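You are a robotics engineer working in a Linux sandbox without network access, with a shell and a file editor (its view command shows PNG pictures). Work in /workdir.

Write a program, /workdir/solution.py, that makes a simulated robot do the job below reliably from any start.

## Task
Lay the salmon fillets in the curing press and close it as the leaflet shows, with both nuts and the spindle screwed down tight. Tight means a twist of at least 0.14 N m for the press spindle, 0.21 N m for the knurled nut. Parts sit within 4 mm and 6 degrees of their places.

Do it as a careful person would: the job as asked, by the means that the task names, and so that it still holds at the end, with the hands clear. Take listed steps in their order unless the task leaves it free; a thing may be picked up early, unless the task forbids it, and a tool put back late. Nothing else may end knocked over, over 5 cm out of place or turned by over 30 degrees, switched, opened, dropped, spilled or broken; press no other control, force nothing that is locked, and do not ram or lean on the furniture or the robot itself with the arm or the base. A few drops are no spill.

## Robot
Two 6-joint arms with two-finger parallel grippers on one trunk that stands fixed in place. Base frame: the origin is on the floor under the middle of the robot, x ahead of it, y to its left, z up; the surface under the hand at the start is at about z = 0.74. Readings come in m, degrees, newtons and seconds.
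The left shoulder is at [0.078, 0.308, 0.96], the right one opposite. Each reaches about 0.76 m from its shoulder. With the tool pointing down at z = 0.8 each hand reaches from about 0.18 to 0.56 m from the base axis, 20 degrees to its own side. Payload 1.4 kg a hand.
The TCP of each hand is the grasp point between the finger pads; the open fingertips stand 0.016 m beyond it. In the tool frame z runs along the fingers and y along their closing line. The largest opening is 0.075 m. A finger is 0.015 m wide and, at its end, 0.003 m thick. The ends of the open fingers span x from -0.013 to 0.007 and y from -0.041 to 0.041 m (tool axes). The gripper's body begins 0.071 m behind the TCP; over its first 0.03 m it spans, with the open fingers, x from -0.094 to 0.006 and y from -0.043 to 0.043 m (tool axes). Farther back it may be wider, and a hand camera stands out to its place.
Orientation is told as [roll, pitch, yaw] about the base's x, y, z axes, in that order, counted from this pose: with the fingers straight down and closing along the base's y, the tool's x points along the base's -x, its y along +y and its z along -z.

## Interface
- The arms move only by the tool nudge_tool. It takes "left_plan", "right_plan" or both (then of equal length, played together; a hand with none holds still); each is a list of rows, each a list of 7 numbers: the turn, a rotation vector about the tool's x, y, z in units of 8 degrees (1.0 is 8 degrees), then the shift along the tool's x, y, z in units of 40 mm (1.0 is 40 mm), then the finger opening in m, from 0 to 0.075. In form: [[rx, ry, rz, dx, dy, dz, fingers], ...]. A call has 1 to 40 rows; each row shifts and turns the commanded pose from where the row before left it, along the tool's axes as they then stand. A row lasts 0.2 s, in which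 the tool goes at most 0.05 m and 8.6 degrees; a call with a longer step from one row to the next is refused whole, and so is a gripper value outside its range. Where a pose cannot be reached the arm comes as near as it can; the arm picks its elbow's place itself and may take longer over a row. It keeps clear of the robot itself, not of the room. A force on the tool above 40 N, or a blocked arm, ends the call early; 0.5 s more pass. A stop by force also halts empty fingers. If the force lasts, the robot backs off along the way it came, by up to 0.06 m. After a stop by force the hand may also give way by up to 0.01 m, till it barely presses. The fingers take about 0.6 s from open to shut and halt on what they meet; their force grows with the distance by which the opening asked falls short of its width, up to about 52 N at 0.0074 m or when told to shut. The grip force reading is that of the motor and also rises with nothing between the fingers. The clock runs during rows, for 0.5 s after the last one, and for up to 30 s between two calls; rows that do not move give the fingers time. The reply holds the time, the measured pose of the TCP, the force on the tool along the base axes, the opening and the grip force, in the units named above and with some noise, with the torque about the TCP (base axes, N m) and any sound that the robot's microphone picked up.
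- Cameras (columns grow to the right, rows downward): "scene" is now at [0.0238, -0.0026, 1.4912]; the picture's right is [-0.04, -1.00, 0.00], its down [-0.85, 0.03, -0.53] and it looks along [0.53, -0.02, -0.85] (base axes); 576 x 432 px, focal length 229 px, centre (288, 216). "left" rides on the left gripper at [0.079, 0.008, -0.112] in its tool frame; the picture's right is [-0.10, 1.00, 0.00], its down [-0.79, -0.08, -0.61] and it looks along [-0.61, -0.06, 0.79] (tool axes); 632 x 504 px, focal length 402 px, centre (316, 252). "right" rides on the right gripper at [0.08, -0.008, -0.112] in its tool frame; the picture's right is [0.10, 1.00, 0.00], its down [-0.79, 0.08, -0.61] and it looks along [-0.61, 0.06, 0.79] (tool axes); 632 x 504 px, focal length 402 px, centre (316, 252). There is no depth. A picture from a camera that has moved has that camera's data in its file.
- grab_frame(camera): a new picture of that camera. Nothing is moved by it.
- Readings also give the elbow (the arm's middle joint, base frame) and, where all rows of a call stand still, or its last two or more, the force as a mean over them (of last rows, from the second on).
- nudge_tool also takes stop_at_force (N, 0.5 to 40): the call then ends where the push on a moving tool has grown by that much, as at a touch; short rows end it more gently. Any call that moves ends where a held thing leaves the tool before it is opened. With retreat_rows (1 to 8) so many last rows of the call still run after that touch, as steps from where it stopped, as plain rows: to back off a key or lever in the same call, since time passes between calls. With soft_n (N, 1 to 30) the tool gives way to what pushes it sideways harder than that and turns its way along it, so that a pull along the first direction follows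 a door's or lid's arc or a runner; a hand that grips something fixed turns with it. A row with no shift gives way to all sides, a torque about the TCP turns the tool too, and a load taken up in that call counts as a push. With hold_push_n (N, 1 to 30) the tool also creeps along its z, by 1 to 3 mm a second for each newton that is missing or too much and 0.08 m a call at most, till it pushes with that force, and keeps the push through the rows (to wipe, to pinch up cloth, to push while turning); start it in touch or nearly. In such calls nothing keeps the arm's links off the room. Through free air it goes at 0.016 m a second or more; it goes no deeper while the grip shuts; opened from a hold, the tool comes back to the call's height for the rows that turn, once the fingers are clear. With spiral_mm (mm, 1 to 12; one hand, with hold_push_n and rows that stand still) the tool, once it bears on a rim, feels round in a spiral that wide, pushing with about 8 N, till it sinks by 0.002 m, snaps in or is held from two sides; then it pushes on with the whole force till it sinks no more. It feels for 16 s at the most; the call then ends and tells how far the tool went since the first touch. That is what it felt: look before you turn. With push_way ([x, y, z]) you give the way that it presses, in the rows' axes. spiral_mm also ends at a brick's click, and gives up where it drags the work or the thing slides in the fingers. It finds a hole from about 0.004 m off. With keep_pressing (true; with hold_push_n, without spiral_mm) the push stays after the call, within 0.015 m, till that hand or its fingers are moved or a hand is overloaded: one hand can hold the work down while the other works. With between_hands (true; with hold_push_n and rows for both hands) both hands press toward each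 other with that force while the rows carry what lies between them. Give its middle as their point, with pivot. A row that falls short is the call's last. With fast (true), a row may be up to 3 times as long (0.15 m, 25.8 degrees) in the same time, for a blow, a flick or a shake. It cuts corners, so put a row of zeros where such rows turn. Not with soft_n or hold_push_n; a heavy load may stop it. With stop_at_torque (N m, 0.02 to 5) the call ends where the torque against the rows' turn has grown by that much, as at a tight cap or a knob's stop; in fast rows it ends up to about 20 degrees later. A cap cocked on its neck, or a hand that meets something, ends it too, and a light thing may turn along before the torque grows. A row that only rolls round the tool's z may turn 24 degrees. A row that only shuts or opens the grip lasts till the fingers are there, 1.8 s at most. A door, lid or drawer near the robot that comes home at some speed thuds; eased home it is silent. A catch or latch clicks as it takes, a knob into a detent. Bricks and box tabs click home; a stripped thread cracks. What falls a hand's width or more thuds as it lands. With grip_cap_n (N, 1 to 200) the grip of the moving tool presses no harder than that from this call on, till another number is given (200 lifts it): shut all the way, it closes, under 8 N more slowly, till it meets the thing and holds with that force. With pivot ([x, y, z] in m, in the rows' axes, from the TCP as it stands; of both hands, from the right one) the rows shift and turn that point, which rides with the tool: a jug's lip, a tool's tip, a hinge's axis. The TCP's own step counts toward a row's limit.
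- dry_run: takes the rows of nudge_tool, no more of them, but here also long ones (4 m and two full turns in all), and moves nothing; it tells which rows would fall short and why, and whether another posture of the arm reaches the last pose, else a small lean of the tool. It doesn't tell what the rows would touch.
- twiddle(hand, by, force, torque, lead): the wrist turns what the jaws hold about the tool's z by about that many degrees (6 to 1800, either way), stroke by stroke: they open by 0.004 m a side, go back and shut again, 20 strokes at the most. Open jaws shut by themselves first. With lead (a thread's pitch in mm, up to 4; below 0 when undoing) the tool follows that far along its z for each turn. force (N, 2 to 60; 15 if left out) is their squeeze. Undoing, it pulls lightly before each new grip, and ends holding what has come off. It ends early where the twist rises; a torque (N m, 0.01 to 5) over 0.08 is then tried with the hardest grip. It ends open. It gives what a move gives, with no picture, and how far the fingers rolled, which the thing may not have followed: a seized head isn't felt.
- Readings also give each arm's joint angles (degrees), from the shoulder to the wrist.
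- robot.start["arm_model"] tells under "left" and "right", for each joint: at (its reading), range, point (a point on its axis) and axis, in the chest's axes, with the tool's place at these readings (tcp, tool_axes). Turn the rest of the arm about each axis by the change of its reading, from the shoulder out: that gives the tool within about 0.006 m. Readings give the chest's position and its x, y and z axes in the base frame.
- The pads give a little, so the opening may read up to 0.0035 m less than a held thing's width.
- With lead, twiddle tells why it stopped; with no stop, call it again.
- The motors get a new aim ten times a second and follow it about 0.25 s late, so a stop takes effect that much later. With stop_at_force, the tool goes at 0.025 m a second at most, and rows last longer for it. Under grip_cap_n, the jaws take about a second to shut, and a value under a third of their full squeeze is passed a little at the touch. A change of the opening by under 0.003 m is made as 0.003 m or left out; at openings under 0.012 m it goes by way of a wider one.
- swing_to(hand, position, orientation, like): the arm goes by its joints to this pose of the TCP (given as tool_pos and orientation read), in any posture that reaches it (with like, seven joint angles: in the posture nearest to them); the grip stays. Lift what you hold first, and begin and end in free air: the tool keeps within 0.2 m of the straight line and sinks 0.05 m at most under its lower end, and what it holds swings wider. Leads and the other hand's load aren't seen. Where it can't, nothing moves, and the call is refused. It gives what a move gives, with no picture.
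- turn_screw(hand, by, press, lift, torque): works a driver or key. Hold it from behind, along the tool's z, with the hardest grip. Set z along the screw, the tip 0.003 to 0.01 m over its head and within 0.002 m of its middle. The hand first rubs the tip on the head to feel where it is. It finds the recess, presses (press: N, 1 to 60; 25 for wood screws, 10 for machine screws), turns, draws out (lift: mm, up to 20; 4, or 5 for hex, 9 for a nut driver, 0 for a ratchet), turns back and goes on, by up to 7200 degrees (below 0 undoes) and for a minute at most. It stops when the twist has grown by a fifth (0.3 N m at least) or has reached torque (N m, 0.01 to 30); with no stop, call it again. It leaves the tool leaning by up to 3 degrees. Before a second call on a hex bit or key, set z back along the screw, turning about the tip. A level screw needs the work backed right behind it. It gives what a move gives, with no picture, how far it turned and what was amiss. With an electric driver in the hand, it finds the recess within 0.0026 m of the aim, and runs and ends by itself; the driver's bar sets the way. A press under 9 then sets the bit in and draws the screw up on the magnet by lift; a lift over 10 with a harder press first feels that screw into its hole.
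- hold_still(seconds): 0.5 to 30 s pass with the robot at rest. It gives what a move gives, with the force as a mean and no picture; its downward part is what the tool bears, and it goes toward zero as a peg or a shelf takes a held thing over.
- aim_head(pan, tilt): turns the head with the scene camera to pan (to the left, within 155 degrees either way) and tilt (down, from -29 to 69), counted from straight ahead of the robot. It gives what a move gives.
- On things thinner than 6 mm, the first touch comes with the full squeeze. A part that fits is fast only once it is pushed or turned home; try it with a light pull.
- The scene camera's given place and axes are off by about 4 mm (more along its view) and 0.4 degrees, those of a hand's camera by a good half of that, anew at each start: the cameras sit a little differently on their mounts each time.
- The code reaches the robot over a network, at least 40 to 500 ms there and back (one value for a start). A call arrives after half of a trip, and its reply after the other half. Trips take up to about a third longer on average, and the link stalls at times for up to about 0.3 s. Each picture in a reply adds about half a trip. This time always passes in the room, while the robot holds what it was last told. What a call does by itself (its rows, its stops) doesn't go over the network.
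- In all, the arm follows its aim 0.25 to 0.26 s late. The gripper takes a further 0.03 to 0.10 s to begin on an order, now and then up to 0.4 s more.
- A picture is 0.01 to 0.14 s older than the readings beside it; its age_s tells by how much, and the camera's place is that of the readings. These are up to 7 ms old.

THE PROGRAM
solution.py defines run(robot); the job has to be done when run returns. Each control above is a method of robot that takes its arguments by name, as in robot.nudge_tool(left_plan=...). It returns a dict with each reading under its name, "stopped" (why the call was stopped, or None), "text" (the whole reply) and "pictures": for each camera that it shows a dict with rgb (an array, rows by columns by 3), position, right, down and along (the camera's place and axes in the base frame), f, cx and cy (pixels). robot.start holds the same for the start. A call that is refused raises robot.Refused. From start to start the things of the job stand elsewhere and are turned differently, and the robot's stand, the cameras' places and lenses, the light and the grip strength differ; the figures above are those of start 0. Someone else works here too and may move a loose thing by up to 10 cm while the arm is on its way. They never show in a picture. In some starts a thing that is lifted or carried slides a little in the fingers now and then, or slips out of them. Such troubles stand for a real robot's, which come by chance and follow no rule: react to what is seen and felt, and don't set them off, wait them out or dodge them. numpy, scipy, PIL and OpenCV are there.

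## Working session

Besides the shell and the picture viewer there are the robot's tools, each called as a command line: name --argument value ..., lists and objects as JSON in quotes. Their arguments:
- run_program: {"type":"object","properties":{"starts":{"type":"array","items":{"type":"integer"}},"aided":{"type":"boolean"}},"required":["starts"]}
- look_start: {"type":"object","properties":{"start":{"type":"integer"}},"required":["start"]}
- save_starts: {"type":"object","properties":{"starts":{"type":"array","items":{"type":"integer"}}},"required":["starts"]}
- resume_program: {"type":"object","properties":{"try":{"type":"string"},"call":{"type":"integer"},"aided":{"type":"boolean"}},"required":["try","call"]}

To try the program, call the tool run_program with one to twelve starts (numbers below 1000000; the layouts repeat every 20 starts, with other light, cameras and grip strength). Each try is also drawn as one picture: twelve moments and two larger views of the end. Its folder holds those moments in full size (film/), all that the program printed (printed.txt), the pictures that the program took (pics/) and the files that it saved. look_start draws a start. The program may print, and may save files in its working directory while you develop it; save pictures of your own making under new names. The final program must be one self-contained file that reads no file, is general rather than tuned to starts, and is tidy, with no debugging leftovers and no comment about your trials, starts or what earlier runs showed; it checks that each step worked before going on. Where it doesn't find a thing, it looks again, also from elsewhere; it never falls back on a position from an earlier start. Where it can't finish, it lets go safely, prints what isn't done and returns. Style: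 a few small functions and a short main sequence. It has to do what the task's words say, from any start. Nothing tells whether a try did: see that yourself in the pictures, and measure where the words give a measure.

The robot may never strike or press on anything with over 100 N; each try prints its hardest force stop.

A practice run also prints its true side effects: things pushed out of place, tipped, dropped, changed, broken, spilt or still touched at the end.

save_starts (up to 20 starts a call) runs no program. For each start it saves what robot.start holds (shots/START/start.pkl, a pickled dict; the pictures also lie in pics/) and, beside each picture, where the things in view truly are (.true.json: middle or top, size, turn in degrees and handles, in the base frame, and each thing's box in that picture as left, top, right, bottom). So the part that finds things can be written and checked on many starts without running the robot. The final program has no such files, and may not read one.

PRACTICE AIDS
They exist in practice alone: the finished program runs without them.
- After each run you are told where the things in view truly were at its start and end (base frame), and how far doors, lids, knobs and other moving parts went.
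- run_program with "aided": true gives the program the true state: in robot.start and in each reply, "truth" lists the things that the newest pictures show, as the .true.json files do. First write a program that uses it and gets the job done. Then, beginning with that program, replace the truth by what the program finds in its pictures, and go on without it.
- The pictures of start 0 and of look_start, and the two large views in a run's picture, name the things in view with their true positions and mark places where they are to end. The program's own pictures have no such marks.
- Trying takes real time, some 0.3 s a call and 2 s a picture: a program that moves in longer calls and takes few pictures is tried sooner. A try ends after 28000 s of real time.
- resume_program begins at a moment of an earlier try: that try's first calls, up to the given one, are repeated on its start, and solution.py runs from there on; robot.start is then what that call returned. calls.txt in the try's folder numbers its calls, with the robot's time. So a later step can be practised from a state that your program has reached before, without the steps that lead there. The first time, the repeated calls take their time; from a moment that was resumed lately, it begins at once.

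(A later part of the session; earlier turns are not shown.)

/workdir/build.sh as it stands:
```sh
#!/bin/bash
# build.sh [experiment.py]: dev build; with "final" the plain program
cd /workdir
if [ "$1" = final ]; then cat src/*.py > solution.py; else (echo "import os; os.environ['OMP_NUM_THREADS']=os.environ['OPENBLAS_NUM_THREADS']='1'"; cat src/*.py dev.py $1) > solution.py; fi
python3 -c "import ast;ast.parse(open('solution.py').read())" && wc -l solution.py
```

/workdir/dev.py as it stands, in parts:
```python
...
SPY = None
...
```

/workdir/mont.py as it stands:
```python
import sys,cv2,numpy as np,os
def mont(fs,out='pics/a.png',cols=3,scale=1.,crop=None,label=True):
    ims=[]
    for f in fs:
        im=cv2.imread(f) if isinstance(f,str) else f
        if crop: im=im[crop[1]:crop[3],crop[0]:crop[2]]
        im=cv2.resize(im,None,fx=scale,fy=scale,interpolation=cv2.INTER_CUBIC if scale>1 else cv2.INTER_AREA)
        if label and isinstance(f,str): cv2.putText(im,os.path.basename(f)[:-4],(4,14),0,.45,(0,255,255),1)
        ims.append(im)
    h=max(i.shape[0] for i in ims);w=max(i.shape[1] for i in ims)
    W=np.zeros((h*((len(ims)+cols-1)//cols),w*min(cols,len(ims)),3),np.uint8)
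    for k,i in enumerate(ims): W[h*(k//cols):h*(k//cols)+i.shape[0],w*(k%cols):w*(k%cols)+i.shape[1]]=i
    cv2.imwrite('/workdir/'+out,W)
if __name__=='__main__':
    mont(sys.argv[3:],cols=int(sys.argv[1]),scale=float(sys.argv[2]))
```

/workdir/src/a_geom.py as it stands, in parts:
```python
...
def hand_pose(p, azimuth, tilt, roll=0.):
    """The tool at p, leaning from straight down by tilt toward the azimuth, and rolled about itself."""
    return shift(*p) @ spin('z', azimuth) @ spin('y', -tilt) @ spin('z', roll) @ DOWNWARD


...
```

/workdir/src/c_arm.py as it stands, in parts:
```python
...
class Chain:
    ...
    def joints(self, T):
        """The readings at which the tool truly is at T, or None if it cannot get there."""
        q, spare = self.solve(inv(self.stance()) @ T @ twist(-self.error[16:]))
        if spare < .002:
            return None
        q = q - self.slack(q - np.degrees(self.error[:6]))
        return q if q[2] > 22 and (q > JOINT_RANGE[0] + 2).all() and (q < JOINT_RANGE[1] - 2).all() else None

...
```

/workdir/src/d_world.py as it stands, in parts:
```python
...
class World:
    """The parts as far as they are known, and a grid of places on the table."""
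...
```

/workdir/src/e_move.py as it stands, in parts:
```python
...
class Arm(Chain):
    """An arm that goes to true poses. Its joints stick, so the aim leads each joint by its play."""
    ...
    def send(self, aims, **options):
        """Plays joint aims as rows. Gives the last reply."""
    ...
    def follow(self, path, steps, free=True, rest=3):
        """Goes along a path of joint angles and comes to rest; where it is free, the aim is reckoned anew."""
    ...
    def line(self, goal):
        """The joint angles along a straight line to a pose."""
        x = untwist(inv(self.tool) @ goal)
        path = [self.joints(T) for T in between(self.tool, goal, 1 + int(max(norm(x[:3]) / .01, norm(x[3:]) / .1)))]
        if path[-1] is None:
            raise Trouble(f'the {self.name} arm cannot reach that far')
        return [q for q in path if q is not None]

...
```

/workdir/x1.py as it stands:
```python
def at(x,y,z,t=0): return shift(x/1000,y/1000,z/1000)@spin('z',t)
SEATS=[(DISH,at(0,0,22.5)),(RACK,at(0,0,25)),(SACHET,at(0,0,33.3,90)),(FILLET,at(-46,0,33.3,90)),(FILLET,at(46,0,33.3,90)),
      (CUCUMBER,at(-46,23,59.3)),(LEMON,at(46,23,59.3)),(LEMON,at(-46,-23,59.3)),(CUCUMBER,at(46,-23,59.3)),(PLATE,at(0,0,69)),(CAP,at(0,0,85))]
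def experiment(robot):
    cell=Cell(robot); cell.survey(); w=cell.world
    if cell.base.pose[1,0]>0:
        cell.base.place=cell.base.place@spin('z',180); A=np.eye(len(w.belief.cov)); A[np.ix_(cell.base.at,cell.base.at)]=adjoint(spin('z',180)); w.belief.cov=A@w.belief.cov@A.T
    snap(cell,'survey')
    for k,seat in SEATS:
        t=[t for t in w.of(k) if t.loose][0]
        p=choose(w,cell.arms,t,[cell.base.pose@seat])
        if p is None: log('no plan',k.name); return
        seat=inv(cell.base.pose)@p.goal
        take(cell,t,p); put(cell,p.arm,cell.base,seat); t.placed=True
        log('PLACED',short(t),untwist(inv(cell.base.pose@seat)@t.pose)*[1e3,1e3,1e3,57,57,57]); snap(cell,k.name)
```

run_program --starts '[2,14]' --aided true

```text
start 2: the program ran to its end; ended at 146 s after 69 calls; force stops 0; side effects: cure rack is still touched; picture: runs/008_start2/film.png
truly, at the start (base frame, m): press base middle [0.477, -0.056, 0.822], turned -95.0 degrees; curing dish middle [0.377, 0.241, 0.758], turned -88.0 degrees; drain rack middle [0.517, 0.215, 0.769], turned -90.0 degrees; salmon fillet middle [0.309, -0.3, 0.761], turned 130.0 degrees; lemon slice middle [0.495, -0.501, 0.745], turned 32.0 degrees; cucumber slice middle [0.384, -0.406, 0.753], turned -96.0 degrees; salmon fillet middle [0.364, -0.559, 0.753], turned -87.0 degrees; lemon slice middle [0.404, -0.302, 0.753], turned 106.0 degrees; cucumber slice middle [0.497, -0.428, 0.745], turned 123.0 degrees; juniper sachet middle [0.328, -0.039, 0.749], turned -161.0 degrees; press plate middle [0.548, -0.282, 0.753], turned -6.0 degrees; thrust cap middle [0.58, -0.529, 0.748], turned -49.0 degrees; press beam middle [0.605, -0.067, 0.75], turned -90.0 degrees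; collar middle [0.481, 0.379, 0.744], turned -40.0 degrees; collar middle [0.605, 0.184, 0.744], turned 44.0 degrees; press spindle middle [0.592, -0.401, 0.777], turned 175.0 degrees
truly, at the end (base frame, m): press base middle [0.477, -0.056, 0.822], turned -95.0 degrees; curing dish middle [0.479, -0.056, 0.782], turned -95.0 degrees; drain rack middle [0.515, 0.216, 0.801], turned -91.0 degrees; salmon fillet middle [0.309, -0.3, 0.761], turned 130.0 degrees; lemon slice middle [0.495, -0.501, 0.745], turned 32.0 degrees; cucumber slice middle [0.384, -0.406, 0.753], turned -96.0 degrees; salmon fillet middle [0.364, -0.559, 0.753], turned -87.0 degrees; lemon slice middle [0.404, -0.302, 0.753], turned 106.0 degrees; cucumber slice middle [0.497, -0.428, 0.745], turned 123.0 degrees; juniper sachet middle [0.328, -0.039, 0.749], turned -161.0 degrees; press plate middle [0.548, -0.282, 0.753], turned -6.0 degrees; thrust cap middle [0.58, -0.529, 0.748], turned -49.0 degrees; press beam middle [0.605, -0.067, 0.75], turned -90.0 degrees; collar middle [0.481, 0.379, 0.744], turned -40.0 degrees; press spindle middle [0.592, -0.401, 0.777], turned 175.0 degrees; knurled nut middle [0.284, -0.129, 0.748], turned 80.0 degrees
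   take(cell,t,p); put(cell,p.arm,cell.base,seat); t.placed=True
                    ~~~^^^^^^^^^^^^^^^^^^^^^^^^^^^
  File "solution.py", line 1185, in put
    goal = bring(cell, arm, support, seat, heights)
  File "solution.py", line 1167, in bring
    cell.go(arm, goal(HOVER))
    ~~~~~~~^^^^^^^^^^^^^^^^^^
  File "solution.py", line 1073, in go
    arm.follow(*route(self.world, arm, goal))
                ~~~~~^^^^^^^^^^^^^^^^^^^^^^^
  File "solution.py", line 1021, in route
    raise Trouble(f'the {arm.name} arm cannot reach that far')
<run_path>.Trouble: the left arm cannot reach that far

start 14: the program ran to its end; ended at 166 s after 77 calls; force stops 0; side effects: cure rack is still touched; picture: runs/008_start14/film.png
truly, at the start (base frame, m): press base middle [0.457, -0.01, 0.822], turned -90.0 degrees; curing dish middle [0.346, 0.247, 0.758], turned -89.0 degrees; drain rack middle [0.493, 0.267, 0.769], turned -80.0 degrees; salmon fillet middle [0.354, -0.217, 0.761], turned -89.0 degrees; lemon slice middle [0.336, -0.491, 0.745], turned 21.0 degrees; cucumber slice middle [0.392, -0.354, 0.753], turned -86.0 degrees; salmon fillet middle [0.359, -0.292, 0.761], turned -83.0 degrees; lemon slice middle [0.298, -0.372, 0.752], turned -108.0 degrees; cucumber slice middle [0.396, -0.41, 0.753], turned -46.0 degrees; juniper sachet middle [0.324, 0.0, 0.749], turned 83.0 degrees; press plate middle [0.504, -0.259, 0.753], turned -94.0 degrees; thrust cap middle [0.49, -0.447, 0.748], turned 156.0 degrees; press beam middle [0.698, -0.19, 0.75], turned -89.0 degrees; collar middle [0.536, 0.428, 0.744], turned -161.0 degrees; collar middle [0.583, 0.093, 0.744], turned -20.0 degrees; knurled nut middle [0.327, 0.096, 0.748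], turned -130.0 degrees
truly, at the end (base frame, m): press base middle [0.457, -0.01, 0.822], turned -90.0 degrees; curing dish middle [0.457, -0.012, 0.782], turned -89.0 degrees; drain rack middle [0.455, -0.008, 0.81], turned -88.0 degrees; salmon fillet middle [0.354, -0.217, 0.761], turned -89.0 degrees; lemon slice middle [0.336, -0.491, 0.745], turned 21.0 degrees; cucumber slice middle [0.392, -0.354, 0.753], turned -86.0 degrees; salmon fillet middle [0.359, -0.292, 0.761], turned -83.0 degrees; lemon slice middle [0.298, -0.372, 0.752], turned -108.0 degrees; cucumber slice middle [0.396, -0.41, 0.753], turned -46.0 degrees; juniper sachet middle [0.324, 0.0, 0.749], turned 83.0 degrees; press plate middle [0.504, -0.259, 0.753], turned -94.0 degrees; thrust cap middle [0.49, -0.447, 0.748], turned 156.0 degrees; press beam middle [0.698, -0.19, 0.75], turned -89.0 degrees; collar middle [0.536, 0.428, 0.744], turned -161.0 degrees; press spindle middle [0.685, -0.432, 0.756], turned 146.0 degrees; knurled nut middle [0.327, 0.096, 0.748], turned -130.0 degrees
Traceback (most recent call last):
  File "solution.py", line 1268, in run
    try: experiment(SPY)
         ~~~~~~~~~~^^^^^
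  File "solution.py", line 1284, in experiment
    take(cell,t,p); put(cell,p.arm,cell.base,seat); t.placed=True
                    ~~~^^^^^^^^^^^^^^^^^^^^^^^^^^^
  File "solution.py", line 1187, in put
    check_hold(cell, arm)
    ~~~~~~~~~~^^^^^^^^^^^
  File "solution.py", line 1158, in check_hold
    raise Trouble(f'the {thing.kind.name} is not in the hand')
<run_path>.Trouble: the drain rack is not in the hand
```

```bash
cd /workdir && cat runs/008_start14/log.txt | cut -c1-200 && tail -22 runs/008_start2/log.txt | head -14 | cut -c1-200
```

```text
[ 11   27.5] look l 0.5s w74.9 | low:
[ 13   32.6] look l 0.3s w74.9 | low:
[ 15   38.5] look l 0.3s w74.9 | low:
[ 17   43.8] look l 0.2s w74.9 | low:
[ 19   47.0] look l 0.2s w74.9 | low:
[ 23   54.9] look r 0.3s w74.9 | low:
[ 25   59.8] look r 0.2s w74.9 | low:
[ 27   65.6] look r 0.2s w74.9 | low:
[ 29   69.2] look r 0.3s w74.9 | low:
[ 31   72.5] look r 0.2s w74.9 | low:
[ 32   74.6] SNAP survey
[ 32   74.6] TAKE dish [350.6 243.4 739.8] left cost 0.2 tilt -0 skew 0 open 24 at [ 3.1 57.8 18. ]
[ 35   83.0] look l 0.1s w24.4 dish 0.74 err[-1.  0. -1.] tilt 0/0 | low:
[ 36   85.4] trim [ 3.2 -0.6 -2. ] -> [-0.3  0.3  0.1] 0.7deg 1 calls
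[ 38   87.4] look l 0.1s w24.4 dish 0.72 err[-1.  0. -1.] tilt 0/0 | low:
[ 38   87.4] trim [ 0.2 -0.5 -0.2] -> [ 0.2 -0.5 -0.2] 0.3deg 0 calls
[ 41   91.6] look l 0.2s w2.6 dish 0.65 err[-0.  1.  1.] tilt 6/2 inhand [-4.1 58.6 27. ] | low:
[ 43   98.8] look l 0.2s w2.6 dish 0.73 err[0. 2. 2.] tilt 1/5 inhand [-4.1 58.6 27.4] | low:
[ 45  101.4] look l 0.2s w2.6 dish 0.77 err[1. 3. 0.] tilt 1/6 inhand [-4.2 58.8 27.9] | low:
[ 49  108.8] trim [-0.8 -1.5 -0.7] -> [-1.5  1.1  0.5] 0.7deg 4 calls
[ 51  110.8] look l 0.1s w2.9 dish 0.58 err[-1.  3. -2.] tilt 1/1 inhand [-4.1 58.8 27.6] | low:
[ 54  116.4] look l 0.2s w10.7 dish 0.71 err[ 1. -1. -1.] tilt 1/0 | low:
[ 54  116.4] PLACED dish [-2.5 -2.1  0.7  0.6 -0.2 -0.8]
[ 55  118.5] SNAP curing dish
[ 55  118.5] TAKE rack [496.5 265.4 740.1] left cost 2.0 tilt 30 skew 0 open 54 at [-84.3   0.   40.6]
[ 57  125.3] look l 0.6s w54.3 rack 0.97 err[-0.  1. -0.] tilt 0/0 | low:
[ 58  128.0] trim [-2.  -0.7 -2.6] -> [-1.3  0.1  0.2] 0.4deg 1 calls
[ 60  130.1] look l 0.2s w54.3 rack 0.77 err[-0.  1.  0.] tilt 0/0 | low:
[ 64  137.5] trim [ 1.6 -0.   0.5] -> [ 2.5 -0.3  0.4] 0.5deg 4 calls
[ 67  141.0] look l 0.5s w31.2 rack 0.73 err[-0.  2.  1.] tilt 0/0 inhand [92.3  2.   2.3] | low:
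[ 69  148.5] look l 1.7s w31.2 rack 0.81 err[1. 2. 1.] tilt 2/2 inhand [92.2  2.   2. ] | low:
[ 71  152.7] look l 3.5s w31.5 rack 0.79 err[ 0.  0. -3.] tilt 3/3 inhand [92.   1.  -0.9] | low: dish0.4 beam0.3 base0.5 board0.5
[ 75  163.6] trim [  7.2  -1.5 -17.6] -> [-1.4 -3.2 -1.1] 0.9deg 4 calls
[ 77  165.7] look l 1.2s w31.2 rack 0.37 err[  3.  -2. -12.] tilt 1/10 inhand [92.   1.  -0.9] | low: rack0.4 dish0.5 block0.4
[ 77  165.7] Traceback (most recent call last):
  File "solution.py", line 1268, in run
    try: experiment(SPY)
         ~~~~~~~~~~^^^^^
  File "solution.py", line 1284, in experiment
    take(cell,t,p); put(cell,p.arm,cell.base,seat); t.placed=True
                    ~~~^^^^^^^^^^^^^^^^^^^^^^^^^^^
  File "solution.py", line 1187, in put
    check_hold(cell, arm)
    ~~~~~~~~~~^^^^^^^^^^^
  File "solution.py", line 1158, in check_hold
    raise Trouble(f'the {thing.kind.name} is not in the hand')
<run_path>.Trouble: the drain rack is not in the hand

[ 77  165.7] END cpu 20
[ 66  141.3] trim [ 1.7  1.2 -1.6] -> [ 1.7 -0.5  0.7] 0.5deg 4 calls
[ 69  144.9] look l 0.6s w31.3 rack 0.78 err[-0.  2.  1.] tilt 0/0 inhand [ 90.    0.9 -25.2] | low: dish0.5 sachet0.5
[ 69  144.9] Traceback (most recent call last):
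  File "solution.py", line 1268, in run
    try: experiment(SPY)
         ~~~~~~~~~~^^^^^
  File "solution.py", line 1284, in experiment
    take(cell,t,p); put(cell,p.arm,cell.base,seat); t.placed=True
                    ~~~^^^^^^^^^^^^^^^^^^^^^^^^^^^
  File "solution.py", line 1185, in put
    goal = bring(cell, arm, support, seat, heights)
  File "solution.py", line 1167, in bring
    cell.go(arm, goal(HOVER))
    ~~~~~~~^^^^^^^^^^^^^^^^^^
```

```bash
cd /workdir && R=runs/008_start14; python3 mont.py 3 0.5 $R/d0035.jpg $R/d0041.jpg $R/d0045.jpg $R/d0067.jpg $R/d0069.jpg $R/d0071.jpg; grep -A1 -E "^(4[4-9]|59|6[0-4]) " $R/calls_full.txt | grep -o -E "left_tool_pos[^|]*|left_joint angles[^|]*|left_force[^|]*" | paste - - - | cut -c1-170
```

```text
left_tool_pos: [0.3988, -0.0133, 0.8049] 	left_force: [-7.6, 6.7, -0.1] 	left_joint angles: [47.4, 64.5, 0.0, 46.7, 73.1, 92.2, -45.3] 
left_tool_pos: [0.3984, -0.0151, 0.8047] 	left_force: [-3.6, 5.4, 0.0] 	left_joint angles: [47.6, 64.6, 0.0, 46.5, 73.0, 92.2, -45.4] 
left_tool_pos: [0.4002, -0.0147, 0.8051] 	left_force: [-6.6, 6.8, 0.7] 	left_joint angles: [47.3, 65.8, 0.0, 44.2, 74.6, 91.8, -45.7] 
left_tool_pos: [0.3993, -0.0153, 0.805] 	left_force: [-4.3, 5.1, -1.0] 	left_joint angles: [47.4, 65.5, 0.0, 44.8, 74.2, 91.7, -45.8] 
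left_tool_pos: [0.3995, -0.015, 0.8042] 	left_force: [5.9, -5.5, 0.9] 	left_joint angles: [47.4, 65.1, 0.0, 45.6, 73.6, 91.7, -45.9] 
left_tool_pos: [0.5057, 0.1852, 0.7878] 	left_force: [0.9, -0.2, 1.2] 	left_joint angles: [9.1, 44.6, 0.0, 88.0, 36.3, 61.5, -70.9] 
left_tool_pos: [0.5102, 0.1846, 0.7893] 	left_force: [-5.8, -0.2, 1.6] 	left_joint angles: [9.1, 45.0, 0.0, 87.0, 36.5, 61.5, -71.0] 
left_tool_pos: [0.5046, 0.1859, 0.7862] 	left_force: [5.5, 0.1, -1.4] 	left_joint angles: [9.0, 44.8, 0.0, 88.0, 36.5, 61.5, -71.0] 
left_tool_pos: [0.5084, 0.1847, 0.7891] 	left_force: [-0.6, 0.2, -1.3] 	left_joint angles: [9.1, 44.8, 0.0, 87.4, 36.5, 61.5, -71.0] 
left_tool_pos: [0.5049, 0.1855, 0.788] 	left_force: [5.8, 0.2, -1.9] 	left_joint angles: [9.1, 44.5, 0.0, 88.1, 36.4, 61.5, -71.0] 
```

View /workdir/pics/a.png

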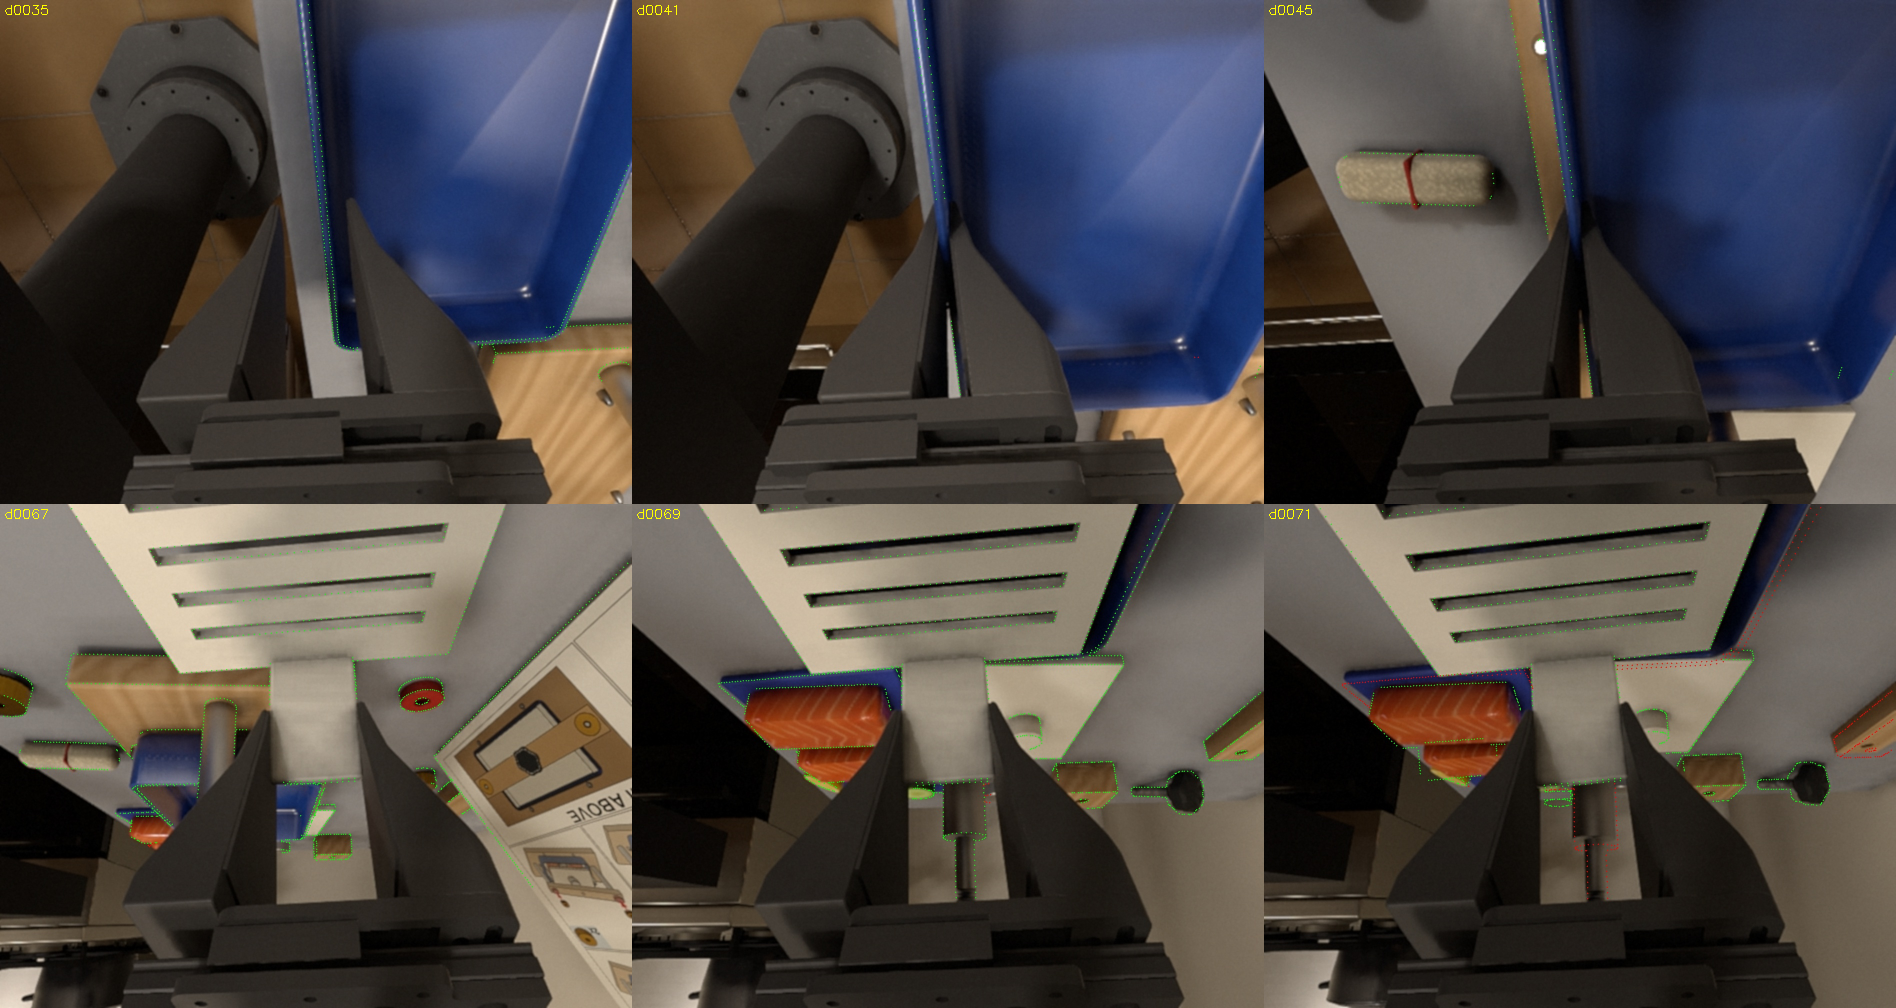

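```bash
cd /workdir && cat > x2.py <<'E'
def experiment(robot):
    w=World(); arm=Arm(robot,'right',w.belief); D=[]
    for pose in (hand_pose((.47,-.25,.93),5,25),hand_pose((.6,-.25,.93),5,35)):
        arm.follow([arm.joints(pose)],.04); aim=arm.aim.copy()
        for mask,size,rows in (([1,1,1,0,0,0],.1,1),([1,1,1,0,0,0],.3,1),([1,1,1,0,0,0],.3,5),([0,0,0,1,1,1],.25,1),([1,1,1,1,1,1],1.,5)):
            for s in [1]*4+[-1]*6+[1]*2:
                new=aim+np.array(mask)*size*s*[1,1,-1,1,1,1]
                arm.send(list(np.linspace(aim,new,rows+1)[1:])+[new]*3); aim=new
                D.append((size,rows,aim.copy(),arm.q.copy(),SPY.reply['right_force']))
        for k in range(3):
            arm.send([aim]*5); D.append((0,0,aim.copy(),arm.q.copy(),SPY.reply['right_force']))
    pickle.dump(D,open('steps.pkl','wb'))
E
./build.sh x2.py
```

```text
1282 solution.py
```

run_program --starts '[14,1,25]'

```text
start 14: the program ran to its end; ended at 254 s after 128 calls; force stops 0; side effects: none; picture: runs/009_start14/film.png
truly, at the start (base frame, m): press base middle [0.457, -0.01, 0.822], turned -90.0 degrees; curing dish middle [0.346, 0.247, 0.758], turned -89.0 degrees; drain rack middle [0.493, 0.267, 0.769], turned -80.0 degrees; salmon fillet middle [0.354, -0.217, 0.761], turned -89.0 degrees; lemon slice middle [0.336, -0.491, 0.745], turned 21.0 degrees; cucumber slice middle [0.392, -0.354, 0.753], turned -86.0 degrees; salmon fillet middle [0.359, -0.292, 0.761], turned -83.0 degrees; lemon slice middle [0.298, -0.372, 0.752], turned -108.0 degrees; cucumber slice middle [0.396, -0.41, 0.753], turned -46.0 degrees; juniper sachet middle [0.324, 0.0, 0.749], turned 83.0 degrees; press plate middle [0.504, -0.259, 0.753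], turned -94.0 degrees; thrust cap middle [0.49, -0.447, 0.748], turned 156.0 degrees; press beam middle [0.698, -0.19, 0.75], turned -89.0 degrees; collar middle [0.536, 0.428, 0.744], turned -161.0 degrees; collar middle [0.583, 0.093, 0.744], turned -20.0 degrees; knurled nut middle [0.327, 0.096, 0.748], turned -130.0 degrees
truly, at the end (base frame, m): press base middle [0.457, -0.01, 0.822], turned -90.0 degrees; curing dish middle [0.346, 0.247, 0.758], turned -89.0 degrees; drain rack middle [0.493, 0.267, 0.769], turned -80.0 degrees; salmon fillet middle [0.354, -0.217, 0.761], turned -89.0 degrees; cucumber slice middle [0.392, -0.354, 0.753], turned -86.0 degrees; salmon fillet middle [0.359, -0.292, 0.761], turned -83.0 degrees; lemon slice middle [0.298, -0.372, 0.752], turned -108.0 degrees; cucumber slice middle [0.396, -0.41, 0.753], turned -46.0 degrees; juniper sachet middle [0.324, 0.0, 0.749], turned 83.0 degrees; press plate middle [0.504, -0.259, 0.753], turned -94.0 degrees; thrust cap middle [0.49, -0.447, 0.748], turned 156.0 degrees; press beam middle [0.698, -0.19, 0.75], turned -89.0 degrees; collar middle [0.536, 0.428, 0.744], turned -161.0 degrees; collar middle [0.583, 0.093, 0.744], turned -20.0 degrees; press spindle middle [0.685, -0.432, 0.756], turned 146.0 degrees; knurled nut middle [0.327, 0.096, 0.748], turned -130.0 degrees

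start 1: the program ran to its end; ended at 245 s after 128 calls; force stops 0; side effects: none; picture: runs/009_start1/film.png
truly, at the start (base frame, m): press base middle [0.457, 0.04, 0.822], turned -90.0 degrees; curing dish middle [0.37, 0.315, 0.758], turned -103.0 degrees; drain rack middle [0.517, 0.315, 0.769], turned -90.0 degrees; salmon fillet middle [0.435, -0.344, 0.758], turned -130.0 degrees; lemon slice middle [0.287, -0.184, 0.751], turned -94.0 degrees; cucumber slice middle [0.322, -0.309, 0.753], turned 80.0 degrees; salmon fillet middle [0.354, -0.237, 0.761], turned -89.0 degrees; lemon slice middle [0.321, -0.438, 0.745], turned -143.0 degrees; cucumber slice middle [0.478, -0.222, 0.745], turned -152.0 degrees; juniper sachet middle [0.322, 0.068, 0.749], turned -6.0 degrees; press plate middle [0.594, -0.22, 0.753], turned -84.0 degrees; thrust cap middle [0.477, -0.444, 0.748], turned 100.0 degrees; press beam middle [0.689, -0.001, 0.75], turned -6.0 degrees; collar middle [0.504, 0.44, 0.744], turned 137.0 degrees; collar middle [0.562, 0.469, 0.744], turned -54.0 degrees; press spindle middle [0.75, -0.199, 0.756], turned -115.0 degrees
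truly, at the end (base frame, m): press base middle [0.457, 0.04, 0.822], turned -90.0 degrees; curing dish middle [0.37, 0.315, 0.758], turned -103.0 degrees; drain rack middle [0.517, 0.315, 0.769], turned -90.0 degrees; salmon fillet middle [0.435, -0.344, 0.758], turned -130.0 degrees; lemon slice middle [0.287, -0.184, 0.751], turned -94.0 degrees; cucumber slice middle [0.322, -0.309, 0.753], turned 80.0 degrees; salmon fillet middle [0.354, -0.237, 0.761], turned -89.0 degrees; lemon slice middle [0.321, -0.438, 0.745], turned -143.0 degrees; cucumber slice middle [0.478, -0.222, 0.745], turned -152.0 degrees; juniper sachet middle [0.322, 0.068, 0.749], turned -6.0 degrees; press plate middle [0.594, -0.22, 0.753], turned -84.0 degrees; thrust cap middle [0.477, -0.444, 0.748], turned 100.0 degrees; press beam middle [0.689, -0.001, 0.75], turned -6.0 degrees; collar middle [0.504, 0.44, 0.744], turned 137.0 degrees; collar middle [0.562, 0.469, 0.744], turned -54.0 degrees; press spindle middle [0.75, -0.199, 0.756], turned -115.0 degrees

start 25: the program ran to its end; ended at 223 s after 128 calls; force stops 0; side effects: none; picture: runs/009_start25/film.png
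truly, at the start (base frame, m): press base middle [0.48, 0.121, 0.822], turned -89.0 degrees; curing dish middle [0.366, 0.416, 0.758], turned 85.0 degrees; drain rack middle [0.51, 0.381, 0.769], turned -88.0 degrees; salmon fillet middle [0.372, -0.082, 0.761], turned -94.0 degrees; lemon slice middle [0.302, -0.228, 0.752], turned 150.0 degrees; cucumber slice middle [0.709, -0.24, 0.745], turned -141.0 degrees; salmon fillet middle [0.37, -0.157, 0.761], turned -88.0 degrees; lemon slice middle [0.461, -0.385, 0.745], turned -139.0 degrees; cucumber slice middle [0.436, -0.294, 0.751], turned -88.0 degrees; juniper sachet middle [0.325, 0.1, 0.749], turned -3.0 degrees; press plate middle [0.536, -0.199, 0.753], turned 2.0 degrees; thrust cap middle [0.709, -0.062, 0.748], turned -105.0 degrees; press beam middle [0.611, 0.111, 0.75], turned -90.0 degrees; collar middle [0.601, 0.476, 0.744], turned -92.0 degrees; collar middle [0.604, 0.305, 0.744], turned -107.0 degrees; knurled nut middle [0.33, 0.026, 0.748], turned 139.0 degrees
truly, at the end (base frame, m): press base middle [0.48, 0.121, 0.822], turned -89.0 degrees; curing dish middle [0.366, 0.416, 0.758], turned 85.0 degrees; drain rack middle [0.51, 0.381, 0.769], turned -88.0 degrees; salmon fillet middle [0.372, -0.082, 0.761], turned -94.0 degrees; lemon slice middle [0.302, -0.228, 0.752], turned 150.0 degrees; cucumber slice middle [0.709, -0.24, 0.745], turned -141.0 degrees; salmon fillet middle [0.37, -0.157, 0.761], turned -88.0 degrees; lemon slice middle [0.461, -0.385, 0.745], turned -139.0 degrees; cucumber slice middle [0.436, -0.294, 0.751], turned -88.0 degrees; juniper sachet middle [0.325, 0.1, 0.749], turned -3.0 degrees; press plate middle [0.536, -0.199, 0.753], turned 2.0 degrees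; thrust cap middle [0.709, -0.062, 0.748], turned -105.0 degrees; press beam middle [0.611, 0.111, 0.75], turned -90.0 degrees; collar middle [0.601, 0.476, 0.744], turned -92.0 degrees; collar middle [0.604, 0.305, 0.744], turned -107.0 degrees; press spindle middle [0.592, -0.377, 0.756], turned -31.0 degrees
```

```bash
cd /workdir && cat > t19.py <<'E'
from lib import *
im=np.full((1200,1900,3),255,np.uint8); cols=[(255,0,0),(0,150,0),(0,0,255)]
for c,s in zip(cols,(14,1,25)):
    D=pickle.load(open(f'runs/009_start{s}/steps.pkl','rb')); A=np.array([d[2] for d in D]); Q=np.array([d[3] for d in D]); L=A-Q
    for j in range(6):
        y0=100+200*j; P=np.c_[20+np.arange(len(L))*15,y0-L[:,j]*70].astype(np.int32)
        cv2.line(im,(0,y0),(1900,y0),(180,180,180)); cv2.line(im,(0,y0-35),(1900,y0-35),(230,230,230)); cv2.line(im,(0,y0+35),(1900,y0+35),(230,230,230)); cv2.polylines(im,[P],False,c,1)
        for i,p in enumerate(P):
            d=A[i,j]-A[i-1,j] if i%63 else 0
            if abs(d)>1e-6: cv2.circle(im,tuple(int(a) for a in p),3,c,-1 if d>0 else 1)
for i in (0,12,24,36,48,60,63,75,87,99,111,123): cv2.line(im,(12+i*15,0),(12+i*15,1200),(0,0,0))
cv2.imwrite('pics/a.png',im)
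E
python3 t19.py
```

```text
(no output)
```

View /workdir/pics/a.png

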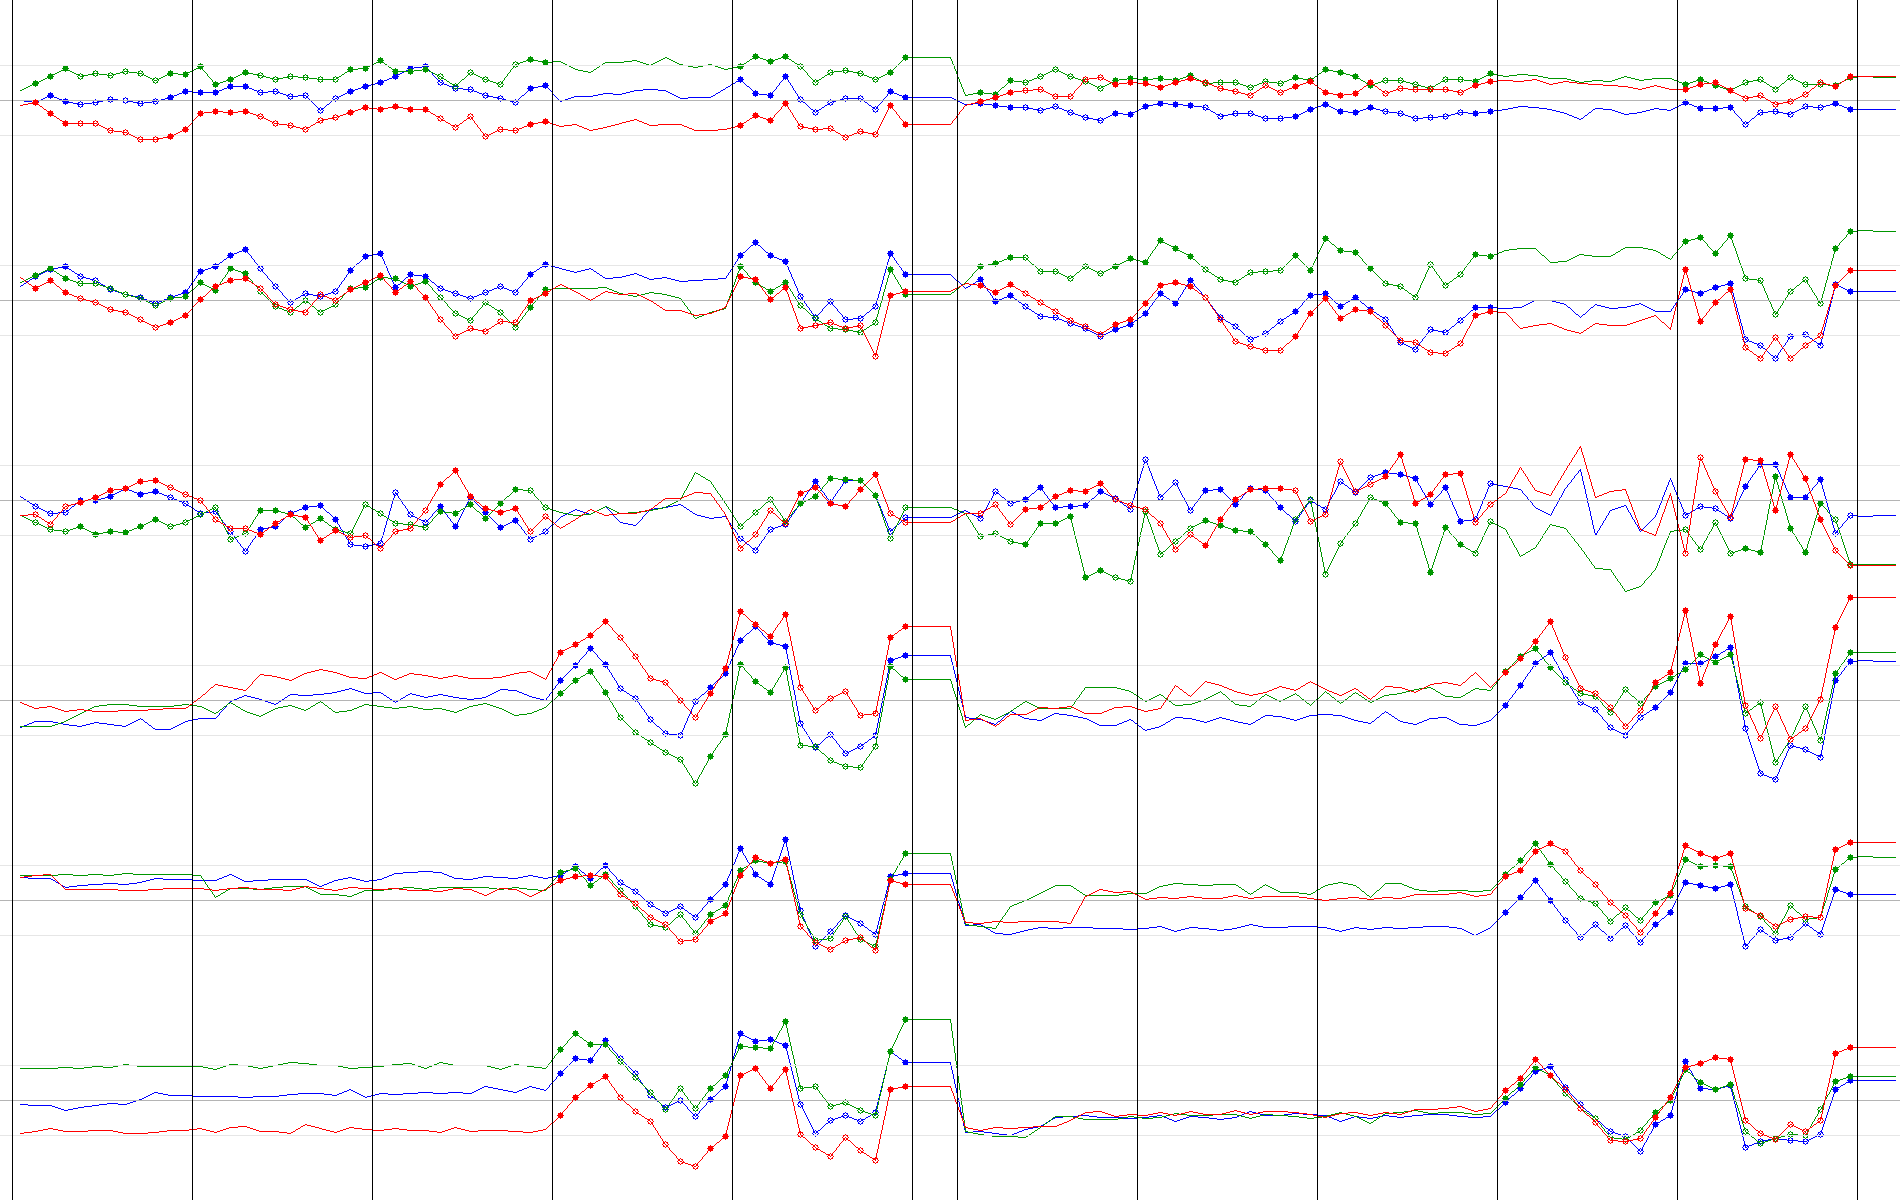

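```bash
cd /workdir && ls && cat build.sh && wc -l src/*.py dev.py x1.py
```

```text
base.py
build.sh
calib.pkl
dev.py
dims.py
finger.pkl
kin.py
lib.py
main0.py
mont.py
mount.pkl
o1.txt
o2.txt
pics
runs
shots
solution.py
src
start0
surv.pkl
t1.py
t10.py
t11.py
t12.py
t13.py
t14.py
t15.py
t16.py
t17.py
t18.py
t19.py
t2.py
t3.py
t4.py
t5.py
t6.py
t7.py
t8.py
t9.py
tr.py
vis.py
x1.py
x2.py
#!/bin/bash
# build.sh [experiment.py]: dev build; with "final" the plain program
cd /workdir
if [ "$1" = final ]; then cat src/*.py > solution.py; else (echo "import os; os.environ['OMP_NUM_THREADS']=os.environ['OPENBLAS_NUM_THREADS']='1'"; cat src/*.py dev.py $1) > solution.py; fi
python3 -c "import ast;ast.parse(open('solution.py').read())" && wc -l solution.py
  234 src/a_geom.py
  217 src/b_see.py
  124 src/c_arm.py
  175 src/d_world.py
   94 src/e_move.py
  191 src/f_plan.py
   81 src/g_cell.py
   71 src/h_skill.py
   82 dev.py
   15 x1.py
 1284 total
```

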